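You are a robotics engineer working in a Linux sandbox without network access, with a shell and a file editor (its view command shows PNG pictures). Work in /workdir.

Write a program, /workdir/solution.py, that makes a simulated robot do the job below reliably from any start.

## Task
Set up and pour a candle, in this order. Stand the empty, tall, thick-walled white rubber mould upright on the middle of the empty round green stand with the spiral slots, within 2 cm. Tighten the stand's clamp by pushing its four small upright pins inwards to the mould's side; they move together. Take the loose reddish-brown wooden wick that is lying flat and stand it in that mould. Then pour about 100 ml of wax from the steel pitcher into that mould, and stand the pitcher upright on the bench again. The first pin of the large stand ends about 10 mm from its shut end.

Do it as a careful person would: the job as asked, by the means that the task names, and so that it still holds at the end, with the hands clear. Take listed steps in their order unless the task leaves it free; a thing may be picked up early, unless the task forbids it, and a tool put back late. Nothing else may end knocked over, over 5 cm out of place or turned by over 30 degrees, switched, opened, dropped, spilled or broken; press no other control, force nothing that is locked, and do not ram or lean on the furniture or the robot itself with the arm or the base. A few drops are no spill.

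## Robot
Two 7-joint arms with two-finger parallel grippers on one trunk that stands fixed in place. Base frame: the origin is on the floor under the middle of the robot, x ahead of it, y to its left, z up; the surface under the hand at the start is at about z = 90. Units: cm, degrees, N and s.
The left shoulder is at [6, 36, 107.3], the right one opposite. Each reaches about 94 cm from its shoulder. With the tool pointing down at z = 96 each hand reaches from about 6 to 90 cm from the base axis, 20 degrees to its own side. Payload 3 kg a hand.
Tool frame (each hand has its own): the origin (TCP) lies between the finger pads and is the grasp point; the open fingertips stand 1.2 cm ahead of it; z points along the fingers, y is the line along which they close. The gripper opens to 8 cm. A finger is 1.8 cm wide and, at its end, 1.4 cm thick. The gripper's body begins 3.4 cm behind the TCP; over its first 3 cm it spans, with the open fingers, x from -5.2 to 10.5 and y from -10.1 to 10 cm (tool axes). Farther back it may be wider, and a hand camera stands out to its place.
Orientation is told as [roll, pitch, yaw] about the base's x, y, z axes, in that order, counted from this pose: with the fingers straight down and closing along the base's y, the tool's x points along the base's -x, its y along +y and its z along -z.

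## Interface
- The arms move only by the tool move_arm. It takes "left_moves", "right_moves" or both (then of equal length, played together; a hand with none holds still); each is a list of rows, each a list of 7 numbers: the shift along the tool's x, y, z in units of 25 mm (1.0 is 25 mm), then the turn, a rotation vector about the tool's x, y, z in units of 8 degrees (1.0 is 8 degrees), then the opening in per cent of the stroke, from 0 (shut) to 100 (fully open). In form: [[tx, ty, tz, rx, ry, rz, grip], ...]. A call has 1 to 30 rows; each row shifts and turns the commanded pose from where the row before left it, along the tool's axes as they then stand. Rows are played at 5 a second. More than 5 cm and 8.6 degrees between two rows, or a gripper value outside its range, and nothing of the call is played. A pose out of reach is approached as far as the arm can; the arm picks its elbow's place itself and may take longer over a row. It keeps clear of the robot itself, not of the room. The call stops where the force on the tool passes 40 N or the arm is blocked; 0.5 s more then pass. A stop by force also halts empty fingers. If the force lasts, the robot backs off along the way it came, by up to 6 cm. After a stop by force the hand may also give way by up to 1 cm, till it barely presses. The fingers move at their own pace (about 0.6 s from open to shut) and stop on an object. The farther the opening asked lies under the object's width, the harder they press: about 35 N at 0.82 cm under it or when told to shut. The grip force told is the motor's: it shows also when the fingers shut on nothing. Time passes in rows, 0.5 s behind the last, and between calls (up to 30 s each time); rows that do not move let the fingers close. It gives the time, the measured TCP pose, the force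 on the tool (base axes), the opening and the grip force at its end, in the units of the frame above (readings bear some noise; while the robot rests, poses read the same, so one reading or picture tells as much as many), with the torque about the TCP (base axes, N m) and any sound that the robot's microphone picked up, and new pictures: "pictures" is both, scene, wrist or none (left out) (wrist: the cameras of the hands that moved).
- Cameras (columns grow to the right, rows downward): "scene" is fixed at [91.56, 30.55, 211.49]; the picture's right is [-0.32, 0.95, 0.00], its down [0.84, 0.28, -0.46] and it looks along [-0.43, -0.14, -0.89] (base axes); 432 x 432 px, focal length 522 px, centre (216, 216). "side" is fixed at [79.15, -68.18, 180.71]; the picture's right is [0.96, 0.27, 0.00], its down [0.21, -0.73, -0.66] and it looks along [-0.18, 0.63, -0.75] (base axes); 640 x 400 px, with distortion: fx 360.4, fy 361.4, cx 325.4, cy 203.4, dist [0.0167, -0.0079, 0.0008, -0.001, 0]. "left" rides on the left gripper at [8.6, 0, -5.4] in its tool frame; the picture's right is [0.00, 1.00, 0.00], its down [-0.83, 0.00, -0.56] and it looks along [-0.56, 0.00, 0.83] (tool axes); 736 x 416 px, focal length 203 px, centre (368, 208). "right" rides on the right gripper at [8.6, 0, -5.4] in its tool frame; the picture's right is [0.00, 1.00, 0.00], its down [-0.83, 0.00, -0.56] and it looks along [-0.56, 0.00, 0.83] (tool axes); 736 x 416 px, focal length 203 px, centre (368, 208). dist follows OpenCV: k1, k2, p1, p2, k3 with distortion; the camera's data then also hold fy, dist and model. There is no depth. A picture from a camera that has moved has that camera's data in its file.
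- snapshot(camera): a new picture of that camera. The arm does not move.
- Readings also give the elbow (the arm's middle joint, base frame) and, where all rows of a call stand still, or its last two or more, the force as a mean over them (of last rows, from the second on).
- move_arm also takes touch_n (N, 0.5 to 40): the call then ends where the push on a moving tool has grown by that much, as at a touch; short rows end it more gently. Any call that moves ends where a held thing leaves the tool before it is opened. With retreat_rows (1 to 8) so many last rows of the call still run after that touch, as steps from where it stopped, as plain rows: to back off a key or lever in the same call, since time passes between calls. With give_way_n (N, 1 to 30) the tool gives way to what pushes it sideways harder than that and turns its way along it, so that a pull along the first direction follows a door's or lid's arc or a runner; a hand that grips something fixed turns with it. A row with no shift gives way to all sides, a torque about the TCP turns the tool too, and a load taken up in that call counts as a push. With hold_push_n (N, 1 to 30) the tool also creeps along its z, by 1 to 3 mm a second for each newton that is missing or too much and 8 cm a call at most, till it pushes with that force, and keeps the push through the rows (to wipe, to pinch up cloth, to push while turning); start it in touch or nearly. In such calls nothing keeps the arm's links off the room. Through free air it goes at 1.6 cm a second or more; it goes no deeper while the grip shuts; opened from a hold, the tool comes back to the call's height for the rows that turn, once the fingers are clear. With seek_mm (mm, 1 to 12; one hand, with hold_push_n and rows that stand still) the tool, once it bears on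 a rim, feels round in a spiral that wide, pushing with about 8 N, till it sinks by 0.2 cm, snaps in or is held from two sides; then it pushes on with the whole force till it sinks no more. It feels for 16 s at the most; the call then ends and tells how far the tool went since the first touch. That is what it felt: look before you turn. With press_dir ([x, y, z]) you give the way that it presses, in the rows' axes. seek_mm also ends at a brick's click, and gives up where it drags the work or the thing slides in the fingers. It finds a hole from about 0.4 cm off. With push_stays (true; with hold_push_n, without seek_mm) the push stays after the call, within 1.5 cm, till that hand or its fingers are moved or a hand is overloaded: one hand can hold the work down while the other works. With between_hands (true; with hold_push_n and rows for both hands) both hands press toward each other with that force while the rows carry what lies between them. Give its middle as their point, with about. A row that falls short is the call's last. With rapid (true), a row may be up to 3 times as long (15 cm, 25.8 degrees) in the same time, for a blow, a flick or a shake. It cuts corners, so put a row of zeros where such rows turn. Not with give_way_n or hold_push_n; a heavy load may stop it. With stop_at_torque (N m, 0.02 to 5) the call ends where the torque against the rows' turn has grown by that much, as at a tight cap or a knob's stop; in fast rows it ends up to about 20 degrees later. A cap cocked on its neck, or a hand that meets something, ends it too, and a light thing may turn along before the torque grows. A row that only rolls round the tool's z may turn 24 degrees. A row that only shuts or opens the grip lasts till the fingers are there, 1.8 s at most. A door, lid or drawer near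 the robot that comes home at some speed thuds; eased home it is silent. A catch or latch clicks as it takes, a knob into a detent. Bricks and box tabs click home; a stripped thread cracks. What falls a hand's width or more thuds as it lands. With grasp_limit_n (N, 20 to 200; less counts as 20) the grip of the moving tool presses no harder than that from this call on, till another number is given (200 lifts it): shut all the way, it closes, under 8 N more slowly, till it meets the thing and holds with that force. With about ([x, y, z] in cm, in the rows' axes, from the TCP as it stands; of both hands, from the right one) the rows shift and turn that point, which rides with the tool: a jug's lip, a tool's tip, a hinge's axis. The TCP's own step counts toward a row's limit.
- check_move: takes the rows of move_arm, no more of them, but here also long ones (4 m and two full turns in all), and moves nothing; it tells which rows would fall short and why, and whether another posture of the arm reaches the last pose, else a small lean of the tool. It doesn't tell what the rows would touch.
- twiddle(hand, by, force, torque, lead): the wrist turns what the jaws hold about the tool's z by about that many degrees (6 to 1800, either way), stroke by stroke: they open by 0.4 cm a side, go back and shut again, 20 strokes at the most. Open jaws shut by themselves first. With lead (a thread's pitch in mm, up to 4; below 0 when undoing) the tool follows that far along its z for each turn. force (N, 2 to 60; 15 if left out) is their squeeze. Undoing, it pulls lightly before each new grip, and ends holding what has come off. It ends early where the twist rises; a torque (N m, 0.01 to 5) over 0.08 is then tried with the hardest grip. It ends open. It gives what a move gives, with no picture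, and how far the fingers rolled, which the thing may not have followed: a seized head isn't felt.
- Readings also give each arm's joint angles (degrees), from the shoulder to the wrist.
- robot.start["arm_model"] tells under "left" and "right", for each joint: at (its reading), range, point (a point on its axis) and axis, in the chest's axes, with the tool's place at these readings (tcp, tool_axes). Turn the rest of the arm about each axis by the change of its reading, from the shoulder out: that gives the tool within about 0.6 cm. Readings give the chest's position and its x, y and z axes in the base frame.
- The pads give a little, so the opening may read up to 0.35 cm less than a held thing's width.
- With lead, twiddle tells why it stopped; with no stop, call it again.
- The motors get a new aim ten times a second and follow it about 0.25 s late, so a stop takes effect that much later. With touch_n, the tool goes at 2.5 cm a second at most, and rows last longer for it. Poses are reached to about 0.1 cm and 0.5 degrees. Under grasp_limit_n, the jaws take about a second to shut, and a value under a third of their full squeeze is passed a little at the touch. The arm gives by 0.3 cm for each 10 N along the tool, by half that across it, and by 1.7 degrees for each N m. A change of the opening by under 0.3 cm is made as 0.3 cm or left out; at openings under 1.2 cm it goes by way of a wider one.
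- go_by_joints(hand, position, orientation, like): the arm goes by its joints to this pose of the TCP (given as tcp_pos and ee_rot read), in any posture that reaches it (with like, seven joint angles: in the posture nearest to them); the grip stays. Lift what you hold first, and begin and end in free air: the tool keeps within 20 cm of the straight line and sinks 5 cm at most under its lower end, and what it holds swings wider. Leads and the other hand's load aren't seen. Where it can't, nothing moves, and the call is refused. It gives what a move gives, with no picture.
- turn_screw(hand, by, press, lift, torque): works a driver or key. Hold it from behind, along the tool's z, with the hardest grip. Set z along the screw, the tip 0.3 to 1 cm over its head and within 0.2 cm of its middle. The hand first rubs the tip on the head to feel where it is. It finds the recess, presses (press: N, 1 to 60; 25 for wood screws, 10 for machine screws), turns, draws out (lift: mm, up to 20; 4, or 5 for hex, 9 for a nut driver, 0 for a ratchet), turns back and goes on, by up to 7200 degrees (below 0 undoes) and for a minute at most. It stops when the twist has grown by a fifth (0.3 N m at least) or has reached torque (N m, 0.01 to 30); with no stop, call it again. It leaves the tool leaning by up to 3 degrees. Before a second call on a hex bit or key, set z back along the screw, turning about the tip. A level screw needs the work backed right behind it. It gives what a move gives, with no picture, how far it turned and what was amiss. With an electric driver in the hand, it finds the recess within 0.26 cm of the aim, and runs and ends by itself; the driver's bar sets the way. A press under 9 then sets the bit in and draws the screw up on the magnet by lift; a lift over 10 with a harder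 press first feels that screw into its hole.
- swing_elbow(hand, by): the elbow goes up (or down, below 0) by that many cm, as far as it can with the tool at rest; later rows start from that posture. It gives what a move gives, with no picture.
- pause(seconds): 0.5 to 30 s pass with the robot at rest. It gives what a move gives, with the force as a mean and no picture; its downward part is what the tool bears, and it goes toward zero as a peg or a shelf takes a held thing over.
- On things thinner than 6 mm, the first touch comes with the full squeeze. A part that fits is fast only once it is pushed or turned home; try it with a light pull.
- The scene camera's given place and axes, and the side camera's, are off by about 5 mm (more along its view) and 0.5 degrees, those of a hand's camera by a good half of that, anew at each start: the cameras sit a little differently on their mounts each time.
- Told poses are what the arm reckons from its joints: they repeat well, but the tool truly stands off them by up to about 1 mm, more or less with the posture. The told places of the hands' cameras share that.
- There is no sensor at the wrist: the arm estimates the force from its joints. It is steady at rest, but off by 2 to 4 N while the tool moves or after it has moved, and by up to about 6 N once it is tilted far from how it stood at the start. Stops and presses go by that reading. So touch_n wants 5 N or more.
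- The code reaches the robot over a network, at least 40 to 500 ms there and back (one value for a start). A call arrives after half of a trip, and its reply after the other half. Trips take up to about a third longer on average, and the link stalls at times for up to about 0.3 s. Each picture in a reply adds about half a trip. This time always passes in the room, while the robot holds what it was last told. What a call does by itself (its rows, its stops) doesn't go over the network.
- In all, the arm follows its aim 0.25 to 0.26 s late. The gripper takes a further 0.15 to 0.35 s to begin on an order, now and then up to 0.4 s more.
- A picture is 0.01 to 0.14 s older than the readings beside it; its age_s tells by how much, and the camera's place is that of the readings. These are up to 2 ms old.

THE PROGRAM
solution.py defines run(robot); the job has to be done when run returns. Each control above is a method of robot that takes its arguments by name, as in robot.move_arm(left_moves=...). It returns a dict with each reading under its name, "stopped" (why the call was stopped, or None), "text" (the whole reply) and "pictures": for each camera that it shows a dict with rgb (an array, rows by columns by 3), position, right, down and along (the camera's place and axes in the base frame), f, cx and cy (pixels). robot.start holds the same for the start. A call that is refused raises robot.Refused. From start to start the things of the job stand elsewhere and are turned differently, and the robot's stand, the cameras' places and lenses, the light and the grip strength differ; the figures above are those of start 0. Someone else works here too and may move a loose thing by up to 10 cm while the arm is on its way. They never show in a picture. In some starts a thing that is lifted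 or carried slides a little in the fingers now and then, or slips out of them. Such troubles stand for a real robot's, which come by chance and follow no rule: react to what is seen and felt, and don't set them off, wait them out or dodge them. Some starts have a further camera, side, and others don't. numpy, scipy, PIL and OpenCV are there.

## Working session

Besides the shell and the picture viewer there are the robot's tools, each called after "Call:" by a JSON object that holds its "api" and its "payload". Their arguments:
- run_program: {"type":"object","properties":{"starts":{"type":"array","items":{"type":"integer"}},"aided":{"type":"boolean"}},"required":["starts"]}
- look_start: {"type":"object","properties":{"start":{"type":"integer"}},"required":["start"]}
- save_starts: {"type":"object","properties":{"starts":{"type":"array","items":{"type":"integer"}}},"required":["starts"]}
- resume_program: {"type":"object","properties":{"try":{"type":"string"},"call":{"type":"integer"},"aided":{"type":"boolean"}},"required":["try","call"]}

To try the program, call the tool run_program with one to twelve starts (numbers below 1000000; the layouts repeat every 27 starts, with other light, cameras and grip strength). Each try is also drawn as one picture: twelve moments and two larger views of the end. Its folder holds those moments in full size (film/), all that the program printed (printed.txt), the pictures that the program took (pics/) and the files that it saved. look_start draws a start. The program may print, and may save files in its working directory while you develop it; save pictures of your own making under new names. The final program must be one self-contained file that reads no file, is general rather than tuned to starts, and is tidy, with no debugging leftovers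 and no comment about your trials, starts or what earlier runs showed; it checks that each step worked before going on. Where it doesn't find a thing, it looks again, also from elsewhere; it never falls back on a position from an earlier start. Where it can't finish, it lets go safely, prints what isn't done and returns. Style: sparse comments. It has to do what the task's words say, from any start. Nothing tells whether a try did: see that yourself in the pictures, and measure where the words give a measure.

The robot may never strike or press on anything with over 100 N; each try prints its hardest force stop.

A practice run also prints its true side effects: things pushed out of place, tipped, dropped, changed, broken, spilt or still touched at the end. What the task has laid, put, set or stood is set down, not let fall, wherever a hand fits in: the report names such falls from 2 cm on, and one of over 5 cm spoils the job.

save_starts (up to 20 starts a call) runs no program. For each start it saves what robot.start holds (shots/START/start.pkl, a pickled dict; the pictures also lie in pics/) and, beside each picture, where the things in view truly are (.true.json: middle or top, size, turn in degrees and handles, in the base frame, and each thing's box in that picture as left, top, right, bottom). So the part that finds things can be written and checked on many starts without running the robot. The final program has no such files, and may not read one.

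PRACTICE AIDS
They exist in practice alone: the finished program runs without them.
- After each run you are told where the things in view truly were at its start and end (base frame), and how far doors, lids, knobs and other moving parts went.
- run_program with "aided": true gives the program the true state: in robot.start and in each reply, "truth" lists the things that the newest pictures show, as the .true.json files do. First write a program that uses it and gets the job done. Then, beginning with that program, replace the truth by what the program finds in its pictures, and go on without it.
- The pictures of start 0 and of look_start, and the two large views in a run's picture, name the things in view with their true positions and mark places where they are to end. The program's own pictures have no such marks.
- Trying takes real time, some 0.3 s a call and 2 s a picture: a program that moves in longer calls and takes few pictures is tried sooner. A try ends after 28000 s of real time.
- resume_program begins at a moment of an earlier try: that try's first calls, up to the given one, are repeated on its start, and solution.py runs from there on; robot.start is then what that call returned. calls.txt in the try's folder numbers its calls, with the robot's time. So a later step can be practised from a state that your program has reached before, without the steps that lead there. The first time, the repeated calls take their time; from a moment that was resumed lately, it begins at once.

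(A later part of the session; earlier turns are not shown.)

```bash
cd /workdir; for s in 34 35 36 37 38 39 40 41 42 43; do echo == $s $(cut -c1-170 runs/032_start$s/dev.txt | grep -E 'PRINT|NEAR|at rest|offset|pin gap' | tr '\n' '|'); done
```

```text
== 34 [13] offset [-0.0, -0.01, 0.0]|[14] pin gap 0.93 [-0.06, -0.03, 0.0]|[15] pin gap -0.02 [-0.04, -0.01, 0.0]|[58] wax at rest 104|PRINT Done; about 104 ml poured.|
== 35 [13] offset [-0.03, -0.01, 0.0]|[14] pin gap 0.9 [-0.0, -0.02, 0.0]|[15] pin gap -0.02 [0.01, -0.04, 0.0]|[54] wax at rest 100|PRINT Done; about 100 ml poured.|
== 36 [13] offset [-0.0, -0.03, 0.0]|[14] pin gap 0.93 [0.0, -0.07, 0.0]|[15] pin gap -0.05 [-0.02, -0.05, 0.0]|[55] wax at rest 101|PRINT Done; about 101 ml poured.|
== 37 [15] offset [0.0, -0.05, 0.0]|[16] pin gap 0.93 [0.03, -0.11, 0.0]|[17] pin gap -0.02 [0.04, -0.06, 0.0]|[59] wax at rest 100|PRINT Done; about 100 ml poured.|
== 38 [13] offset [-0.01, -0.03, 0.0]|[14] pin gap 0.9 [-0.04, -0.08, 0.0]|[15] pin gap -0.05 [-0.01, -0.05, 0.0]|[60] wax at rest 100|PRINT Done; about 100 ml poured.|
== 39 [13] offset [-0.01, -0.02, 0.0]|[14] pin gap 0.93 [0.04, -0.08, 0.0]|[15] pin gap 0.0 [0.05, -0.06, 0.0]|[58] wax at rest 103|PRINT Done; about 103 ml poured.|
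== 40 [15] offset [0.02, -0.07, 0.0]|[16] pin gap 0.95 [-0.01, -0.12, 0.0]|[17] pin gap -0.02 [-0.0, -0.09, 0.0]|[63] wax at rest 103|PRINT Done; about 103 ml poured.|
== 41 [13] offset [-0.07, -0.01, 0.0]|[14] pin gap 0.93 [-0.08, -0.05, 0.0]|[15] pin gap -0.02 [-0.03, -0.05, 0.0]|[58] wax at rest 104|PRINT Done; about 104 ml poured.|
== 42 [16] offset [-0.03, -0.08, 0.0]|[17] pin gap 0.9 [-0.06, -0.09, 0.0]|[18] pin gap -0.02 [-0.03, -0.05, 0.0]|[54] wax at rest 98|PRINT Done; about 98 ml poured.|
== 43 [13] offset [0.04, 0.01, 0.0]|[14] pin gap 0.9 [0.03, -0.04, 0.0]|[15] pin gap -0.07 [0.01, -0.03, 0.0]|[60] wax at rest 101|PRINT Done; about 101 ml poured.|
```

```bash
cd /workdir; cat dev/build.sh; wc -l dev/p*.py; cat dev/p1_core.py
```

```text
#!/bin/bash
cd /workdir
if [ "$1" = final ]; then
  cat dev/p1_core.py dev/p2_view.py dev/p3_find.py dev/p4_task.py | grep -v 'DEBUG.append' > solution.py
else
  cat dev/p1_core.py dev/p2_view.py dev/p3_find.py dev/p4_task.py dev/log.py $@ > solution.py
fi
python3 -c "import ast;ast.parse(open('solution.py').read())"; wc -l solution.py
  197 dev/p1_core.py
  260 dev/p2_view.py
  255 dev/p3_find.py
  611 dev/p4_task.py
   63 dev/padfit.py
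 1386 total
"""Set up and pour a candle: mould on the stand, clamp, wick, wax. Units: cm and degrees."""
import copy
from itertools import product

import cv2
import numpy as np
from scipy.optimize import least_squares
from scipy.spatial.transform import Rotation

BENCH = 90.0
TRAVEL = 110.0
UP = np.array([0.0, 0.0, 1.0])

STAND_R, STAND_TOP, PIN_R, PIN_TOP = 6.85, BENCH + 1.5, 0.45, BENCH + 2.4
MOULD_R, MOULD_BORE, MOULD_H, MOULD_FLOOR = 4.3, 3.55, 7.0, 0.55
WICK_L, WICK_W, FOOT_W, FOOT_T = 12.7, 1.35, 1.9, 1.5
FLAT_WICK_Z, FLAT_WICK_RISE = BENCH + 0.42, -3.0
JUG_H, JUG_FOOT_R, JUG_RIM_R, JUG_SPOUT, JUG_HANDLE = 12.0, 4.7, 4.16, 5.96, 8.4
WAX_ML = 100.0

MOULD_GRIP = (3.88, 5.0)
JUG_GRIP, JUG_LIFT = (6.25, 9.1), 3.2

# How far a thing is expected to stray from its pose: three shifts, three turns.
HELD_WICK_PLAY, STANDING_WICK_PLAY = (0.5, 0.05, 0.5, 0.7, 6.0, 0.7), (0.7, 0.7, 0.03, 8.0, 8.0, 8.0)
HELD_JUG_PLAY, STANDING_JUG_PLAY = (0.2, 0.15, 0.8, 1.5, 3.0, 1.5), (0.6, 0.6, 0.2, 1.0, 1.0, 3.0)

# Where each search begins and where the hands meet, counted from the stand.
MOULD_AREA, WICK_AREA, JUG_AREA = np.array([[2.0, -22.0, 0.0], [-6.0, -12.0, 0.0], [-8.0, 28.0, 0.0]])
HANDOVER = np.array([-4.0, -19.0, 0.0])
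LOOKOUTS = [(np.array([x, y, 0.0]), height, yaw) for x, y, height, yaw in (
    (1, 6, 28, 0), (-8, 0, 26, 0), (0, 14, 30, 60), (6, -4, 26, 0), (-10, 12, 32, -40))]
WICK_LOOKOUTS = [(np.array([x, y, 0.0]), yaw, lean) for x, y, yaw, lean in (
    (-4, -24, 90, 0), (-10, -8, 0, 0), (6, -18, -50, 45), (2, 2, -30, 25), (-10, -28, 45, 0))]

CAMERA_AT = np.array([8.6, 0.0, -5.4])
CAMERA_AXES = np.array([[0.0, 1.0, 0.0], [-0.827, 0.0, -0.5622], [-0.5622, 0.0, 0.827]]).T
HAND_BOXES = np.array([[[-3.5, -10.2, -11.0], [3.5, 10.2, -3.4]],
                       [[-5.2, -3.0, -9.0], [10.5, 3.0, -3.4]],
                       [[-5.5, -5.5, -26.0], [5.5, 5.5, -9.0]]])


class Trouble(Exception):
    """One attempt at a step went wrong; the step may be tried again."""


class Unfinished(Exception):
    """The job can't go on."""


def turn(axis, degrees):
    return Rotation.from_euler(axis, degrees, degrees=True).as_matrix()


def tool(yaw, lean=0.0):
    """Fingers down at this yaw; a positive lean brings the camera over the fingertips."""
    return turn("z", yaw) @ turn("y", lean) @ np.diag([-1.0, 1.0, -1.0])


def heading(degrees):
    return np.array([np.cos(np.radians(degrees)), np.sin(np.radians(degrees)), 0.0])


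def unit(v):
    return v / np.linalg.norm(v, axis=-1, keepdims=True)


def bearing(v):
    return float(np.degrees(np.arctan2(v[1], v[0])))


def wrap(degrees, low=-180.0):
    return (degrees - low) % 360.0 + low


def level(point, z):
    return np.array([point[0], point[1], z], float)


def apart(a, b):
    return float(np.hypot(a[0] - b[0], a[1] - b[1]))


def angle_between(A, B):
    return float(np.degrees(Rotation.from_matrix(A.T @ B).magnitude()))


def hand_clearance(p, R, obstacles, opening):
    """Least distance from the hand at this pose to a cloud of points."""
    half = opening / 2.0
    fingers = [[[-1.0, -half - 1.6, -0.5], [1.0, half + 1.6, 1.2]], [[-1.0, -half - 2.9, -3.4], [1.0, half + 2.9, -0.5]]]
    boxes = np.concatenate([HAND_BOXES, fingers])
    local = ((obstacles - p) @ R)[:, None]
    outside = np.maximum(np.maximum(boxes[:, 0] - local, local - boxes[:, 1]), 0.0)
    return float(np.linalg.norm(outside, axis=2).min())


class Arm:
    def __init__(self, robot, name):
        self.robot, self.name = robot, name
        self.side, self.least_yaw = (1.0, -250.0) if name == "left" else (-1.0, -100.0)
        self.read(robot.start)
        self.aim = (self.p, self.R)
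        self.grip = float(np.clip(self.width / 8.0 * 100.0, 0.0, 100.0))
        self.mount = np.zeros(6)

    def read(self, reply):
        self.p = np.array(reply[self.name + "_tcp_pos"], float)
        self.R = turn("xyz", reply[self.name + "_ee_rot"]) @ tool(0.0)
        self.width = float(reply[self.name + "_grip_width"])

    def yaw(self):
        return wrap(bearing(self.R[:, 1]) - 90.0, self.least_yaw)

    def rows(self, way, step, spin):
        p, R = self.aim
        rows = []
        for q, Q in way:
            swing = Rotation.from_matrix(R.T @ Q).as_rotvec()
            n = int(np.ceil(max(np.linalg.norm(q - p) / step, np.degrees(np.linalg.norm(swing)) / spin, 1.0)))
            for _ in range(n):
                rows.append([*(R.T @ (q - p) / n / 2.5), *(np.degrees(swing) / n / 8.0), self.grip])
                R = R @ Rotation.from_rotvec(swing / n).as_matrix()
            p = q
        return np.array(rows).tolist()

    def reaches(self, way):
        rows = self.rows(way, 40.0, 60.0)
        return "fall short" not in self.robot.check_move(**{self.name + "_moves": rows[:30]})["text"]

    def follow(self, way, step=3.5, spin=8.0, touch=None, **options):
        """Moves through the poses. Returns True if a touch, where one is allowed, ended the move."""
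        rows = self.rows(way, step, spin)
        if touch:
            options["touch_n"] = touch
        stopped = None
        while rows and not stopped:
            reply = self.robot.move_arm(**{self.name + "_moves": rows[:30]}, **options)
            rows, stopped = rows[30:], reply["stopped"]
            self.read(reply)
        p, R = way[-1]
        if "hold_push_n" in options and not stopped:
            p = self.p
        if stopped or np.linalg.norm(self.p - p) > 0.6 or angle_between(self.R, R) > 2.5:
            self.aim = (self.p, self.R)
            if stopped and touch:
                return True
            raise Trouble(f"the {self.name} arm stopped short ({stopped or 'out of reach'})")
        # Rows count from the commanded pose, so a part of the tracking error is fed back into it.
        drift = Rotation.from_matrix(R.T @ self.R).as_rotvec()
        self.aim = (p + 0.3 * (self.p - p), R @ Rotation.from_rotvec(0.3 * drift).as_matrix())
        return False

    def go(self, p, R=None, **options):
        return self.follow([(p, self.aim[1] if R is None else R)], **options)

    def reach_in(self, p, R, step=2.0):
        if self.go(p, R, step=step, touch=8):
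            raise Trouble(f"the {self.name} hand met something on its way")

    def set_down(self, p, R, opening):
        """Carries the load across, lowers it till it rests at about this pose, lets go and rises."""
        self.go(level(p, max(self.p[2], p[2] + 3.0)), R, step=2.0, spin=6.0)
        self.go(p - 0.5 * UP, step=0.5, touch=6)
        self.jaws(opening)
        self.go(self.p + 7.0 * UP, step=2.0)

    def route(self, p, yaw, lean=0.0):
        """Poses that lead up to the travel height, across, and down to the given pose."""
        yaw = wrap(yaw, self.least_yaw)
        if apart(p, self.p) < 3.0 and angle_between(self.R, tool(yaw, lean)) < 12.0:
            return [(p, tool(yaw, lean))]
        start, end = level(self.p, max(self.p[2], TRAVEL)), level(p, max(p[2], TRAVEL))
        way = [(start, self.aim[1])]
        first = self.yaw()
        parts = int(np.ceil(abs(yaw - first) / 60.0))
        for i in range(1, parts):
            way.append((start + (end - start) * i / parts, tool(first + (yaw - first) * i / parts)))
        return way + [(end, tool(yaw, lean)), (p, tool(yaw, lean))]

    def travel(self, p, yaw, lean=0.0, opening=None):
        if opening is not None:
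            self.grip = opening / 8.0 * 100.0
        self.follow(self.route(p, yaw, lean))

    def jaws(self, opening, force=200):
        self.grip = opening / 8.0 * 100.0
        for _ in range(3):
            before = self.width
            row = [0.0] * 6 + [self.grip]
            self.read(self.robot.move_arm(**{self.name + "_moves": [row]}, grasp_limit_n=force))
            if abs(self.width - before) < 0.05 or abs(self.width - opening) < 0.2:
                break
        return self.width

    def look(self):
        return View(self.robot.snapshot(camera=self.name)["pictures"][self.name], self.p, self.R, self.width, self.mount)
```

```bash
cd /workdir; cat dev/p2_view.py
```

```text
def chords(points):
    return np.stack([points[:-1], points[1:]], axis=1)


def line(a, b, parts):
    return chords(np.linspace(a, b, parts + 1))


def circle(radius, z, start=0.0, end=360.0, parts=40):
    a = np.radians(np.linspace(start, end, parts + 1))
    return np.stack([radius * np.cos(a), radius * np.sin(a), np.full_like(a, z)], axis=1)


def grain_of(image, blur):
    """Direction of the edges as a vector of twice their angle, as long as they are distinct."""
    soft = cv2.GaussianBlur(image, (0, 0), blur)
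    gx, gy = (cv2.Sobel(soft, cv2.CV_32F, *d, scale=0.125) for d in ((1, 0), (0, 1)))
    field = cv2.GaussianBlur(np.dstack([(gx * gx - gy * gy).mean(axis=2), (2 * gx * gy).mean(axis=2)]), (0, 0), 0.7)
    change = np.sqrt(np.linalg.norm(field, axis=2, keepdims=True)) + 1e-3
    return field / (change * (change + 2.0))


class View:
    """A picture of a hand camera, with the camera's pose in the base frame."""

    def __init__(self, picture, p, R, width, mount):
        self.picture, self.p, self.R, self.width = picture, p, R, width
        self.rgb = cv2.GaussianBlur(picture["rgb"].astype(np.float32), (0, 0), 0.7)
        self.place(mount)
        self.clear = self.beside_hand()
        self.grain = grain_of(self.rgb, 0.7)
        self.white = self.bench_colour()

    def place(self, mount):
        self.at = self.p + self.R @ (CAMERA_AT + mount[:3])
        self.axes = self.R @ CAMERA_AXES @ Rotation.from_rotvec(mount[3:]).as_matrix()

    def pixels(self, points):
        q = (points - self.at) @ self.axes
        depth = np.maximum(q[..., 2], 0.1)
        x, y = q[..., 0] / depth, q[..., 1] / depth
        c = self.picture
        if c.get("dist") is not None:
            k1, k2, p1, p2, k3 = c["dist"]
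            r2 = np.minimum(x * x + y * y, 6.0)
            bend = 1.0 + r2 * (k1 + r2 * (k2 + r2 * k3))
            x, y = (x * bend + 2 * p1 * x * y + p2 * (r2 + 2 * x * x),
                    y * bend + 2 * p2 * x * y + p1 * (r2 + 2 * y * y))
        return np.stack([c["cx"] - 0.5 + c["f"] * x, c["cy"] - 0.5 + c.get("fy", c["f"]) * y], axis=-1)

    def beside_hand(self):
        mask = np.ones(self.rgb.shape[:2], np.float32)
        half = self.width / 2.0
        tip = [(-0.1, 1.1), (1.5, 1.1), (1.55, -0.6), (-0.1, -0.6)]
        shank = [(0.75, -0.4), (1.6, -0.4), (2.85, -2.1), (2.85, -3.4), (1.25, -3.4), (1.25, -2.1)]
        solids = [[(x, side * (half + y), z) for x in (-1.0, 1.0) for y, z in outline]
                  for side in (-1, 1) for outline in (tip, shank)]
        solids.append([(x, y, -3.3) for x in (-9.0, 1.6) for y in (-25.0, 25.0)])
        for solid in solids:
            corners = self.pixels(self.p + np.array(solid) @ self.R.T)
            cv2.fillConvexPoly(mask, cv2.convexHull(np.round(corners).astype(np.int32)), 0.0)
        return cv2.erode(mask, np.ones((5, 5), np.uint8), borderValue=0)

    def bench_colour(self):
        colours = self.rgb[::4, ::4][self.clear[::4, ::4] > 0.5] + 2.0
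        grey = colours.mean(axis=1)
        low, high = np.quantile(grey, [0.65, 0.95])
        return np.median(colours[(grey >= low) & (grey <= high)], axis=0)

    def without(self, solid, window=None):
        """The same view with what lies behind a convex solid counted as hidden, except through a window in it."""
        hidden = np.zeros_like(self.clear)
        for points, value in ((solid, 1.0), (window, 0.0)):
            if points is not None:
                corners = np.clip(np.round(self.pixels(points)), -9000, 9000).astype(np.int32)
                cv2.fillConvexPoly(hidden, cv2.convexHull(corners), value)
        other = copy.copy(self)
        other.clear = self.clear * (1.0 - hidden)
        return other

    @staticmethod
    def sample(image, uv):
        flat = np.clip(uv, -9, 9000).reshape(-1, 2).astype(np.float32)
        padded = np.resize(flat, (-(-len(flat) // 1000) * 1000, 2)).reshape(-1, 1000, 2)
        values = cv2.remap(image, padded, None, cv2.INTER_LINEAR).reshape(-1, *image.shape[2:])
        return values[:len(flat)].reshape(uv.shape[:-1] + image.shape[2:])

    def colour(self, points):
        return self.sample(self.rgb, self.pixels(points))

    def shows(self, points):
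        return self.sample(self.clear, self.pixels(points)) > 0.99

    def support(self, edges):
        """For each edge, how well the picture's own edges run along it (-1 to 1); NaN where hidden."""
        uv = self.pixels(edges)
        dx, dy = np.moveaxis(uv[..., 1, :] - uv[..., 0, :], -1, 0)
        grain = self.sample(self.grain, uv.mean(axis=-2))
        along = (grain[..., 0] * (dy * dy - dx * dx) - grain[..., 1] * 2 * dx * dy) / (dx * dx + dy * dy + 1e-9)
        return np.where(self.sample(self.clear, uv.mean(axis=-2)) > 0.99, along, np.nan)

    def snap(self, edges, reach):
        """For each edge: the nearby pixel with the sharpest change across it, the normal, and the change."""
        a, b = self.pixels(edges).transpose(1, 0, 2)
        normal = (b - a)[:, ::-1] * [-1, 1] / (np.linalg.norm(b - a, axis=1, keepdims=True) + 1e-9)
        offsets = np.arange(-reach, reach + 0.01, 0.25)
        uv = np.linspace(a, b, 5, axis=1)[:, None] + (offsets[:, None] * normal[:, None])[:, :, None]
        half = 0.75 * normal[:, None, None]
        change = np.linalg.norm((self.sample(self.rgb, uv + half) - self.sample(self.rgb, uv - half)).mean(axis=2), axis=2)
        inner = (change.argmax(axis=1) > 0) & (change.argmax(axis=1) < len(offsets) - 1)
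        seen = self.sample(self.clear, uv).min(axis=(1, 2)) > 0.99
        return (a + b) / 2.0 + normal * peak(offsets, change)[:, None], normal, change.max(axis=1) * inner * seen


def pad_edges(width):
    """Edges of the black finger pads in the tool frame, and a point inside each."""
    edges = []
    for side in (-1, 1):
        for a, b, inside in (((0.9, 0.916, 0.7), (0.9, 0.916, -0.35), (0.9, 0.5, 0.3)),
                             ((0.65, 0.848, -0.495), (-0.7, 0.848, -0.495), (0.0, 0.5, -0.495)),
                             ((0.9, 0.25, 0.948), (0.9, 0.8, 0.948), (0.9, 0.5, 0.3)),
                             ((-0.9, 0.3, -0.495), (-0.9, 0.8, -0.495), (0.0, 0.5, -0.495))):
            edges.append([(x, side * (width / 2.0 + y), z) for x, y, z in (a, b, inside)])
    return np.array(edges)


def calibrate(view):
    """How the camera sits on its mount (shift, rotation vector), from where the open pads show."""
    edges = view.p + pad_edges(view.width) @ view.R.T
    grey = view.rgb.mean(axis=2)

    def outline(mount):
        view.place(mount)
        a, b, inside = view.pixels(edges).transpose(1, 0, 2)
        out = (b - a)[:, ::-1] * [-1, 1] / np.linalg.norm(b - a, axis=1, keepdims=True)
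        out *= np.sign(np.sum((a - inside) * out, axis=1, keepdims=True))
        return np.linspace(a, b, 8, axis=1), out[:, None]

    shifts = np.mgrid[-20:21, -20:21].reshape(2, -1).T
    best, mount = -np.inf, np.zeros(6)
    for depth in np.arange(-1.05, 1.1, 0.15):
        trial = np.r_[CAMERA_AXES[:, 2] * depth, 0, 0, 0]
        uv, out = outline(trial)
        outer, inner, core = (view.sample(grey, uv + shifts[:, None, None] + k * out) for k in (2, -2, -4))
        score = (np.clip(outer - inner, -20, 50) - 0.3 * core).mean(axis=(1, 2))
        if score.max() > best:
            trial[:3] -= CAMERA_AXES[:, :2] @ shifts[score.argmax()] * (9.0 - depth) / view.picture["f"]
            best, mount = score.max(), trial
    offsets = np.linspace(-3.0, 3.0, 25)
    for _ in range(3):
        uv, out = outline(mount)
        across = uv + offsets[:, None, None, None] * out
        rise = (view.sample(grey, across + 0.75 * out) - view.sample(grey, across - 0.75 * out)).mean(axis=2).T
        found = uv.mean(axis=1) + out[:, 0] * peak(offsets, rise)[:, None]
        weight = np.clip(rise.max(axis=1) / 22.0, 0.0, 1.0) / 0.25

        def misfit(m):
            gap = np.sum((outline(m)[0].mean(axis=1) - found) * out[:, 0], axis=1)
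            return np.r_[gap * weight, m[:3] / 0.3, m[3:] / np.radians(0.25)]

        mount = least_squares(misfit, mount, loss="soft_l1", x_scale=[1, 1, 1, 0.02, 0.02, 0.02]).x
    view.place(mount)
    return mount


def peak(positions, profiles):
    """Centre of the highest crest of each row of profiles."""
    top = profiles.argmax(axis=1)
    near = np.abs(np.arange(len(positions)) - top[:, None]) <= 4
    crest = np.maximum(profiles - 0.8 * profiles.max(axis=1, keepdims=True), 0.0) * near + 1e-9 * near
    return crest @ positions / crest.sum(axis=1)


def fit(outline, guess, views, slack=None, reaches=(3.0, 2.0, 1.5)):
    """Moves the edges outline(x, view) onto those in the pictures. slack: how far each of x may stray."""
    guess = np.array(guess, float)
    slack = np.full(len(guess), 3.0) if slack is None else np.array(slack, float)
    x = guess
    for reach in reaches:
        marks = [view.snap(outline(x, view), reach) for view in views]

        def misfit(x):
            terms = [(x - guess) / slack]
            for view, (found, normal, change) in zip(views, marks):
                gap = np.sum((view.pixels(outline(x, view)).mean(axis=1) - found) * normal, axis=1)
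                terms.append(np.arctan(gap / 0.7) * 2.0 * change / (change + 10.0))
            return np.concatenate(terms)

        x = least_squares(misfit, x, x_scale=np.minimum(slack, 3.0), max_nfev=12).x
    return x


def climb(score, guess, spread, rounds=7, tries=300):
    """Random search with a shrinking spread; score takes rows of parameters."""
    rng = np.random.default_rng(0)
    best = np.array(guess, float)
    for i in range(rounds):
        trials = best + rng.normal(size=(tries, len(best))) * spread * 0.62 ** i
        trials[0] = best
        scores = score(trials)
        best = trials[scores.argmax()]
    return best, float(scores.max())


def track(scores, views, p, R, thing, spread):
    """Follows a thing that may have shifted and turned, by about spread, from its pose in the frame p, R; or None."""
    origin, axes = thing
    spread = np.array(spread)

    def poses(x):
        swing = Rotation.from_rotvec(x[:, 3:], degrees=True).as_matrix()
        return np.einsum("nij,nj->ni", swing, origin + x[:, :3]), swing @ axes

    def score(x):
        origins, frames = poses(x)
        return scores(views, p + origins @ R.T, R @ frames) - 0.006 * np.sum((x / spread) ** 2, axis=1)

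    x, best = climb(score, np.zeros(6), spread, tries=1200)
    DEBUG.append(("track", scores.__name__[:3], r2(x), round(best, 2)))
    return tuple(part[0] for part in poses(x[None])) if best > 0.25 else None


def agreement(views, edges_of):
    """Mean support of an outline in the pictures; hidden parts count as weak."""
    values = np.concatenate([view.support(edges_of(view)) for view in views], axis=-1)
    seen = np.isfinite(values).sum(axis=-1)
    return np.nansum(values, axis=-1) / np.maximum(seen, 0.6 * values.shape[-1])


def plane(middle, half, z, cell):
    """A square grid of level points; rows run along y, columns along x."""
    steps = np.arange(-half, half, cell)
    x, y = np.meshgrid(middle[0] + steps, middle[1] + steps)
    return np.dstack([x, y, np.full_like(x, z)])


def find_rings(views, middle, half, z, radii, count):
    """The likeliest places for level concentric circles at the height z."""
    cell = 0.15
    grid = plane(middle, half, z, cell)
    size = int(max(radii) / cell) + 4
    y, x = np.mgrid[-size:size + 1, -size:size + 1] * cell
    band = sum(np.exp(-((np.hypot(x, y) - r) / cell) ** 2) for r in radii).astype(np.float32)
    band /= band.sum()
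    twice = (2.0 * np.arctan2(y, x)).astype(np.float32)
    total, weight = 0.0, 0.0
    for view in views:
        seen = view.shows(grid).astype(np.float32)
        grain = grain_of(view.colour(grid), 0.9) * seen[..., None]
        total += cv2.filter2D(grain[..., 0], -1, band * np.cos(twice)) + cv2.filter2D(grain[..., 1], -1, band * np.sin(twice))
        weight += cv2.filter2D(seen, -1, band)
    score = total / np.maximum(weight, 0.6 * len(views))
    places = []
    for _ in range(count):
        spot = grid[np.unravel_index(score.argmax(), score.shape)]
        places.append(spot)
        score[np.linalg.norm(grid - spot, axis=2) < 1.5] = -1.0
    return places
```

```bash
cd /workdir; cat dev/p3_find.py
```

```text
def flanks(view, base, low_r, high_r, height):
    """Near part of the foot, and the two sides, of an upright round body."""
    toward, distance = bearing(view.at - base), apart(view.at, base)
    spread = max(np.degrees(np.arccos(min(low_r / max(distance, 0.1), 1.0))), 1.0)
    edges = [chords(base + circle(low_r, 0.1, toward - spread, toward + spread, 14))]
    if height > 2.0:
        for side in (heading(toward - spread), heading(toward + spread)):
            edges.append(line(base + low_r * side + 0.4 * UP, base + high_r * side + (height - 0.4) * UP, 6))
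    return np.concatenate(edges) + (distance < 1.25 * low_r) * 1e4 * view.axes[:, 0]


def mould_edges(base, view):
    rims = [chords(base + circle(r, MOULD_H - 0.12)) for r in (MOULD_BORE, MOULD_R - 0.06)]
    return np.concatenate(rims + [flanks(view, base, MOULD_R, MOULD_R, MOULD_H)])


def mould_solid(base):
    return base + np.concatenate([circle(MOULD_R + 0.15, z) for z in (0.0, MOULD_H)])


def stand_edges(top, view):
    return np.concatenate([chords(top + circle(STAND_R, 0.0, parts=60)),
                           flanks(view, level(top, BENCH), STAND_R, STAND_R, 0.0)])


def fit_level(edges_of, guess, views, **options):
    """Fits a round thing whose height is known."""
    xy = fit(lambda x, view: edges_of(level(x, guess[2]), view), guess[:2], views, **options)
    return level(xy, guess[2])


def tint(view, points):
    """Lightness, greenness and warmth at these points, relative to the bench's white; NaN where hidden."""
    red, green, blue = np.moveaxis(np.log((view.colour(points) + 2.0) / view.white), -1, 0)
    values = np.array([(red + green + blue) / 3.0, green - (red + blue) / 2.0, red - blue])
    return np.where(view.shows(points), values, np.nan)


def share(views, points, colour):
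    """Which part of the points in view has this colour (the last axis counts the points)."""
    tints = np.concatenate([tint(view, points) for view in views], axis=-1)
    seen = np.isfinite(tints[0]).sum(axis=-1)
    return colour(*tints).sum(axis=-1) / np.maximum(seen, 0.3 * points.shape[-2])


def rubber(light, green, warm):
    return (light > -0.8) & (np.abs(green) < 0.06) & (np.abs(warm) < 0.1)


def sage(light, green, warm):
    return (green > 0.04) & (green < 0.18) & (warm > 0.03) & (warm < 0.22)


def wood(light, green, warm):
    return (warm > 0.3) & (green < 0.06 * warm) & (green > -0.2 * warm) & (light > -1.9)


def olive(light, green, warm):
    return (light < -0.25) & (warm > 0.16) & (green > 0.1 * warm) & (green < 0.7 * warm)


def mould_score(base, views):
    top = base + np.concatenate([circle(r, MOULD_H) for r in (1.5, 3.9)])
    return float(agreement(views, lambda view: mould_edges(base, view)) * share(views, top, rubber))


def find_mould(views, middle, half, heights, least):
    """Centre of the foot of the empty, upright mould, or None."""
    bases = [fit_level(mould_edges, level(spot, z), views) for z in heights
             for spot in find_rings(views, middle, half, z + MOULD_H - 0.1, (MOULD_BORE, MOULD_R), 6)]
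    scores = [mould_score(base, views) for base in bases]
    DEBUG.append(("mould", [(r2(b, 1), round(q, 2)) for b, q in zip(bases, scores) if q > 0.37]))
    return bases[int(np.argmax(scores))] if max(scores) > least else None


def held_upright(edges_of, view, base):
    """Foot of an upright thing in the fingers that may have slid down from base, and how well it shows."""
    def score(foot):
        return float(agreement([view], lambda view: edges_of(foot, view)))

    guess = max((base - drop * UP for drop in np.arange(-0.4, 3.0, 0.1)), key=score)
    foot = fit(edges_of, guess, [view], slack=[0.5, 0.5, 0.5], reaches=(4.0, 2.5, 1.5))
    DEBUG.append(("held", r2(foot - base), round(score(foot), 2)))
    return foot, score(foot)


def stand_score(top, views):
    rim, outside = (share(views, top + circle(r, 0.0), sage) for r in (STAND_R - 0.35, STAND_R + 0.8))
    covered = share(views, top + circle(1.7, 0.0), lambda *tints: np.isfinite(tints[0]) & ~sage(*tints))
    return float(agreement(views, lambda view: stand_edges(top, view)) * (1.0 - covered) * max(rim - outside, 0.0))


def find_patch(views, middle, half, z, colour, inside, outside, angles=(0.0,)):
    """Place and angle at which the points inside have this colour and the points outside haven't."""
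    cell = 0.2
    grid = plane(middle, half, z, cell)
    tints = np.stack([tint(view, grid) for view in views], axis=1)
    mask = (colour(*tints).sum(axis=0) / np.maximum(np.isfinite(tints[0]).sum(axis=0), 1)).astype(np.float32)
    size = int(np.linalg.norm(outside, axis=1).max() / cell) + 2
    best = (-np.inf, None, None)
    for angle in angles:
        template = np.zeros((2 * size + 1, 2 * size + 1), np.float32)
        for points, weight in ((inside, 1.0), (outside, -1.0)):
            x, y, _ = np.round(turn("z", angle) @ points.T / cell).astype(int) + size
            np.add.at(template, (y, x), weight / len(points))
        score = cv2.filter2D(mask, -1, cv2.GaussianBlur(template, (0, 0), 0.8), borderType=cv2.BORDER_CONSTANT)
        if score.max() > best[0]:
            best = (score.max(), grid[np.unravel_index(score.argmax(), score.shape)], angle)
    return best[1:]


def find_stand(views, middle, half):
    """Centre of the top of the large stand, or None."""
    plate = np.concatenate([circle(1.9, 0.0), circle(STAND_R - 0.3, 0.0, parts=120)])
    spot, _ = find_patch(views, middle, half, STAND_TOP, sage, plate, circle(STAND_R + 0.5, 0.0, parts=120))
    top = fit_level(stand_edges, spot, views)
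    DEBUG.append(("stand", r2(top), round(stand_score(top, views), 2)))
    return top if stand_score(top, views) > 0.25 else None


def pin_likeness(view, points):
    """How much a pin's top, a bright steel ring round a dark socket, shows at each point."""
    light, green, _ = tint(view, points[..., None, :] + circle(0.32, 0.0, 0.0, 330.0, 11))
    contrast = np.quantile(light, 0.25, axis=-1) - tint(view, points)[0]
    return np.nan_to_num(np.tanh(2.0 * contrast) - 8.0 * green.mean(axis=-1), nan=-1.0)


def find_pins(view, top):
    """Bearing of one of the four pins of the empty stand."""
    angles, radii = np.arange(0.0, 360.0, 1.0), np.arange(3.2, 6.0, 0.05)
    ring = circle(1.0, 0.0, 0.0, 359.0, 359)
    likeness = pin_likeness(view, level(top, PIN_TOP) + radii[:, None, None] * ring).reshape(len(radii), 4, 90).mean(axis=1)
    i, j = np.unravel_index(likeness.argmax(), likeness.shape)
    DEBUG.append(("pins", r2(radii[i]), r2(likeness.max()), r2(angles[j])))
    return angles[j]


def find_pin(view, top, angle):
    """Centre of the top of the pin at about this bearing, or None."""
    along, across = np.meshgrid(np.arange(4.2, 6.1, 0.025), np.arange(-0.7, 0.7, 0.025))
    points = level(top, PIN_TOP) + along[..., None] * heading(angle) + across[..., None] * heading(angle + 90.0)
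    likeness = cv2.GaussianBlur(pin_likeness(view, points).astype(np.float32), (0, 0), 2.0)
    DEBUG.append(("pin", r2(float(likeness.max()))))
    return points[np.unravel_index(likeness.argmax(), likeness.shape)] if likeness.max() > 0.05 else None


def wick_axes(angles):
    """Rows of heading, rise and roll to axes: along the wick from its foot, across its face, and its normal."""
    return Rotation.from_euler("ZYX", angles * [1, -1, 1], degrees=True).as_matrix()


def redness(view, points):
    _, green, warm = tint(view, points)
    return warm / 2.0 - green


def wick_scores(views, middles, axes):
    """How well wicks at these poses match: a reddish ridge that ends where it should, and a foot plate."""
    along, across = axes[:, None, :, 0], axes[:, None, :, 1]
    spots = middles[:, None] + along * (np.r_[0.2, np.linspace(1.1, WICK_L - 0.25, 18), WICK_L + 0.3] - WICK_L / 2.0)[:, None]
    corners = np.array([(-WICK_L / 2.0, y * FOOT_W / 2.0, z * FOOT_T / 2.0) for y, z in ((-1, -1), (1, -1), (1, 1), (-1, 1), (-1, -1))])
    plates = middles[:, None, None] + np.einsum("nij,ekj->neki", axes, chords(corners))
    ridges, ends = [], []
    for view in views:
        side = unit(np.cross(along, spots - view.at))
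        half = WICK_W / 2.0 * np.abs(np.sum(across * side, axis=2, keepdims=True))
        margin = 0.1 + 2.5 * np.linalg.norm(spots - view.at, axis=2, keepdims=True) / view.picture["f"]
        inner = [redness(view, spots + k * 0.7 * half * side) for k in (-1, 1)]
        outer = [redness(view, spots + k * (half + margin) * side) for k in (-1, 1)]
        ridge = np.tanh((np.minimum(*inner) - np.maximum(np.fmax(*outer), -0.1)) / 0.15)
        ridge = np.where(np.isnan(ridge), np.tanh(np.minimum(*inner) / 0.25), ridge)
        ridges.append(ridge[:, 1:-1])
        ends.append(np.nan_to_num(np.maximum(ridge[:, [1, -2]], 0.0) - np.maximum(ridge[:, [0, -1]], 0.0)).mean(axis=1))
    ridges = np.concatenate(ridges, axis=1)
    body = np.nansum(ridges, axis=1) / np.maximum(np.isfinite(ridges).sum(axis=1), 0.7 * ridges.shape[1])
    return 0.75 * body + 0.12 * np.mean(ends, axis=0) + 0.13 * agreement(views, lambda view: plates)


def find_wick(views, middle, half, flat=False):
    """Middle and axes of the loose wick, or None. Unless it lies flat, it has to show in two views."""
    heights = [FLAT_WICK_Z] if flat else np.arange(BENCH + 0.3, BENCH + 15.0, 0.3)
    cloud = np.concatenate([plane(middle, half, z, 0.3).reshape(-1, 3) for z in heights])
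    cloud = cloud[sum(wood(*tint(view, cloud)) for view in views) >= (1 if flat else 2)]
    if len(cloud) < 8:
        return None
    rng = np.random.default_rng(0)
    a, b = cloud[rng.integers(len(cloud), size=(2, 200000))]
    pairs = np.flatnonzero(np.abs(np.linalg.norm(b - a, axis=1) - 7.0) < 4.5)[:5000 if flat else 20000]
    if not len(pairs):
        return None
    along = unit((b - a)[pairs])
    trials = np.c_[(a + b)[pairs] / 2.0 + along * rng.normal(0.0, 2.0, (len(pairs), 1)),
                   np.degrees(np.arctan2(along[:, 1], along[:, 0])), np.degrees(np.arcsin(along[:, 2])),
                   rng.uniform(-90.0, 90.0, len(pairs))]
    if flat:
        trials[:, 4:] = FLAT_WICK_RISE, 0.0

    def score(x):
        on_its_tip = x[:, 4] < -20.0
        return wick_scores(views, x[:, :3], wick_axes(x[:, 3:])) - 0.2 * on_its_tip

    spread = np.array([0.6, 0.6, 0.0, 4.0, 0.0, 0.0] if flat else [0.6, 0.6, 0.6, 4.0, 4.0, 30.0])
    x, _ = climb(score, trials[score(trials).argmax()], spread)
    other = np.r_[x[:3], x[3] + 180.0, x[4] if flat else -x[4], -x[5]]
    other[:2] += 0.7 * wick_axes(x[3:])[:2, 0]
    results = [climb(score, guess, spread * 0.6) for guess in (x, other)]
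    x, best = max(results, key=lambda result: result[1])
    DEBUG.append(("wick", r2(x, 1), [round(r[1], 2) for r in results]))
    return (x[:3], wick_axes(x[3:])) if best > (0.6 if flat else 0.3) else None


def mouth(grow=0.0):
    """The pitcher's rim in its own frame: x towards the spout, z up from the middle of its foot."""
    angles = np.linspace(-180.0, 180.0, 73)
    radii = JUG_RIM_R + grow + (JUG_SPOUT - JUG_RIM_R) * np.exp(-(angles / 21.0) ** 2)
    return circle(1.0, 0.0, -180.0, 180.0, 72) * radii[:, None] + JUG_H * UP


def jug_scores(views, feet, axes):
    def placed(points):
        return feet[:, None] + np.einsum("nij,pj->npi", axes, points)

    rim = placed(mouth())
    colour = share(views, placed(mouth(-0.45)), olive) - share(views, placed(mouth(0.45)), olive)
    return 0.5 * colour + 0.5 * agreement(views, lambda view: np.stack([rim[:, :-1], rim[:, 1:]], axis=2))


def find_jug(views, middle, half):
    """Centre of the foot of the upright pitcher and the bearing of its spout, or None."""
    inside, outside = (np.concatenate([mouth(g) for g in grows]) - JUG_H * UP for grows in ((-0.4, -2.0), (0.5,)))
    spot, angle = find_patch(views, middle, half, BENCH + JUG_H, olive, inside, outside, np.arange(0.0, 360.0, 12.0))
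    x = fit(lambda x, view: chords(level(x, BENCH) + mouth() @ turn("z", x[2]).T), [*spot[:2], angle], views,
            slack=[3.0, 3.0, 30.0], reaches=(6.0, 3.0, 2.0, 1.5))
    foot = level(x, BENCH)
    score = jug_scores(views, foot[None], turn("z", x[2])[None])[0]
    DEBUG.append(("jug", r2(x), round(score, 2)))
    return (foot, wrap(x[2])) if score > 0.55 else None


def far_wall(view, base):
    """Heights inside the mould, and the red of its far wall there on both sides of the wick."""
    heights = np.arange(base[2] + MOULD_H - 0.5, base[2] - 0.7, -0.04)
    ring = np.array([heading(bearing(base - view.at) + a) for a in np.r_[-36:-18:2, 20:38:2]]) * (MOULD_BORE - 0.03)
    return heights, np.log(view.colour(level(base, 0.0) + ring + heights[:, None, None] * UP)[..., 0] + 1.0)


def wax_in(view, empty, base):
    """Millilitres in the mould, from the height at which its wall turns darker than in the empty view."""
    heights, red = far_wall(view, base)
    change = np.median(red - far_wall(empty, base)[1], axis=1)
    steps = change[:-6] - change[6:]
    depth = heights[steps.argmax() + 3] - base[2] - MOULD_FLOOR - 0.15
    return max(depth * np.pi * (MOULD_BORE - 0.03) ** 2, 0.0) if steps.max() > 0.06 else 0.0
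```

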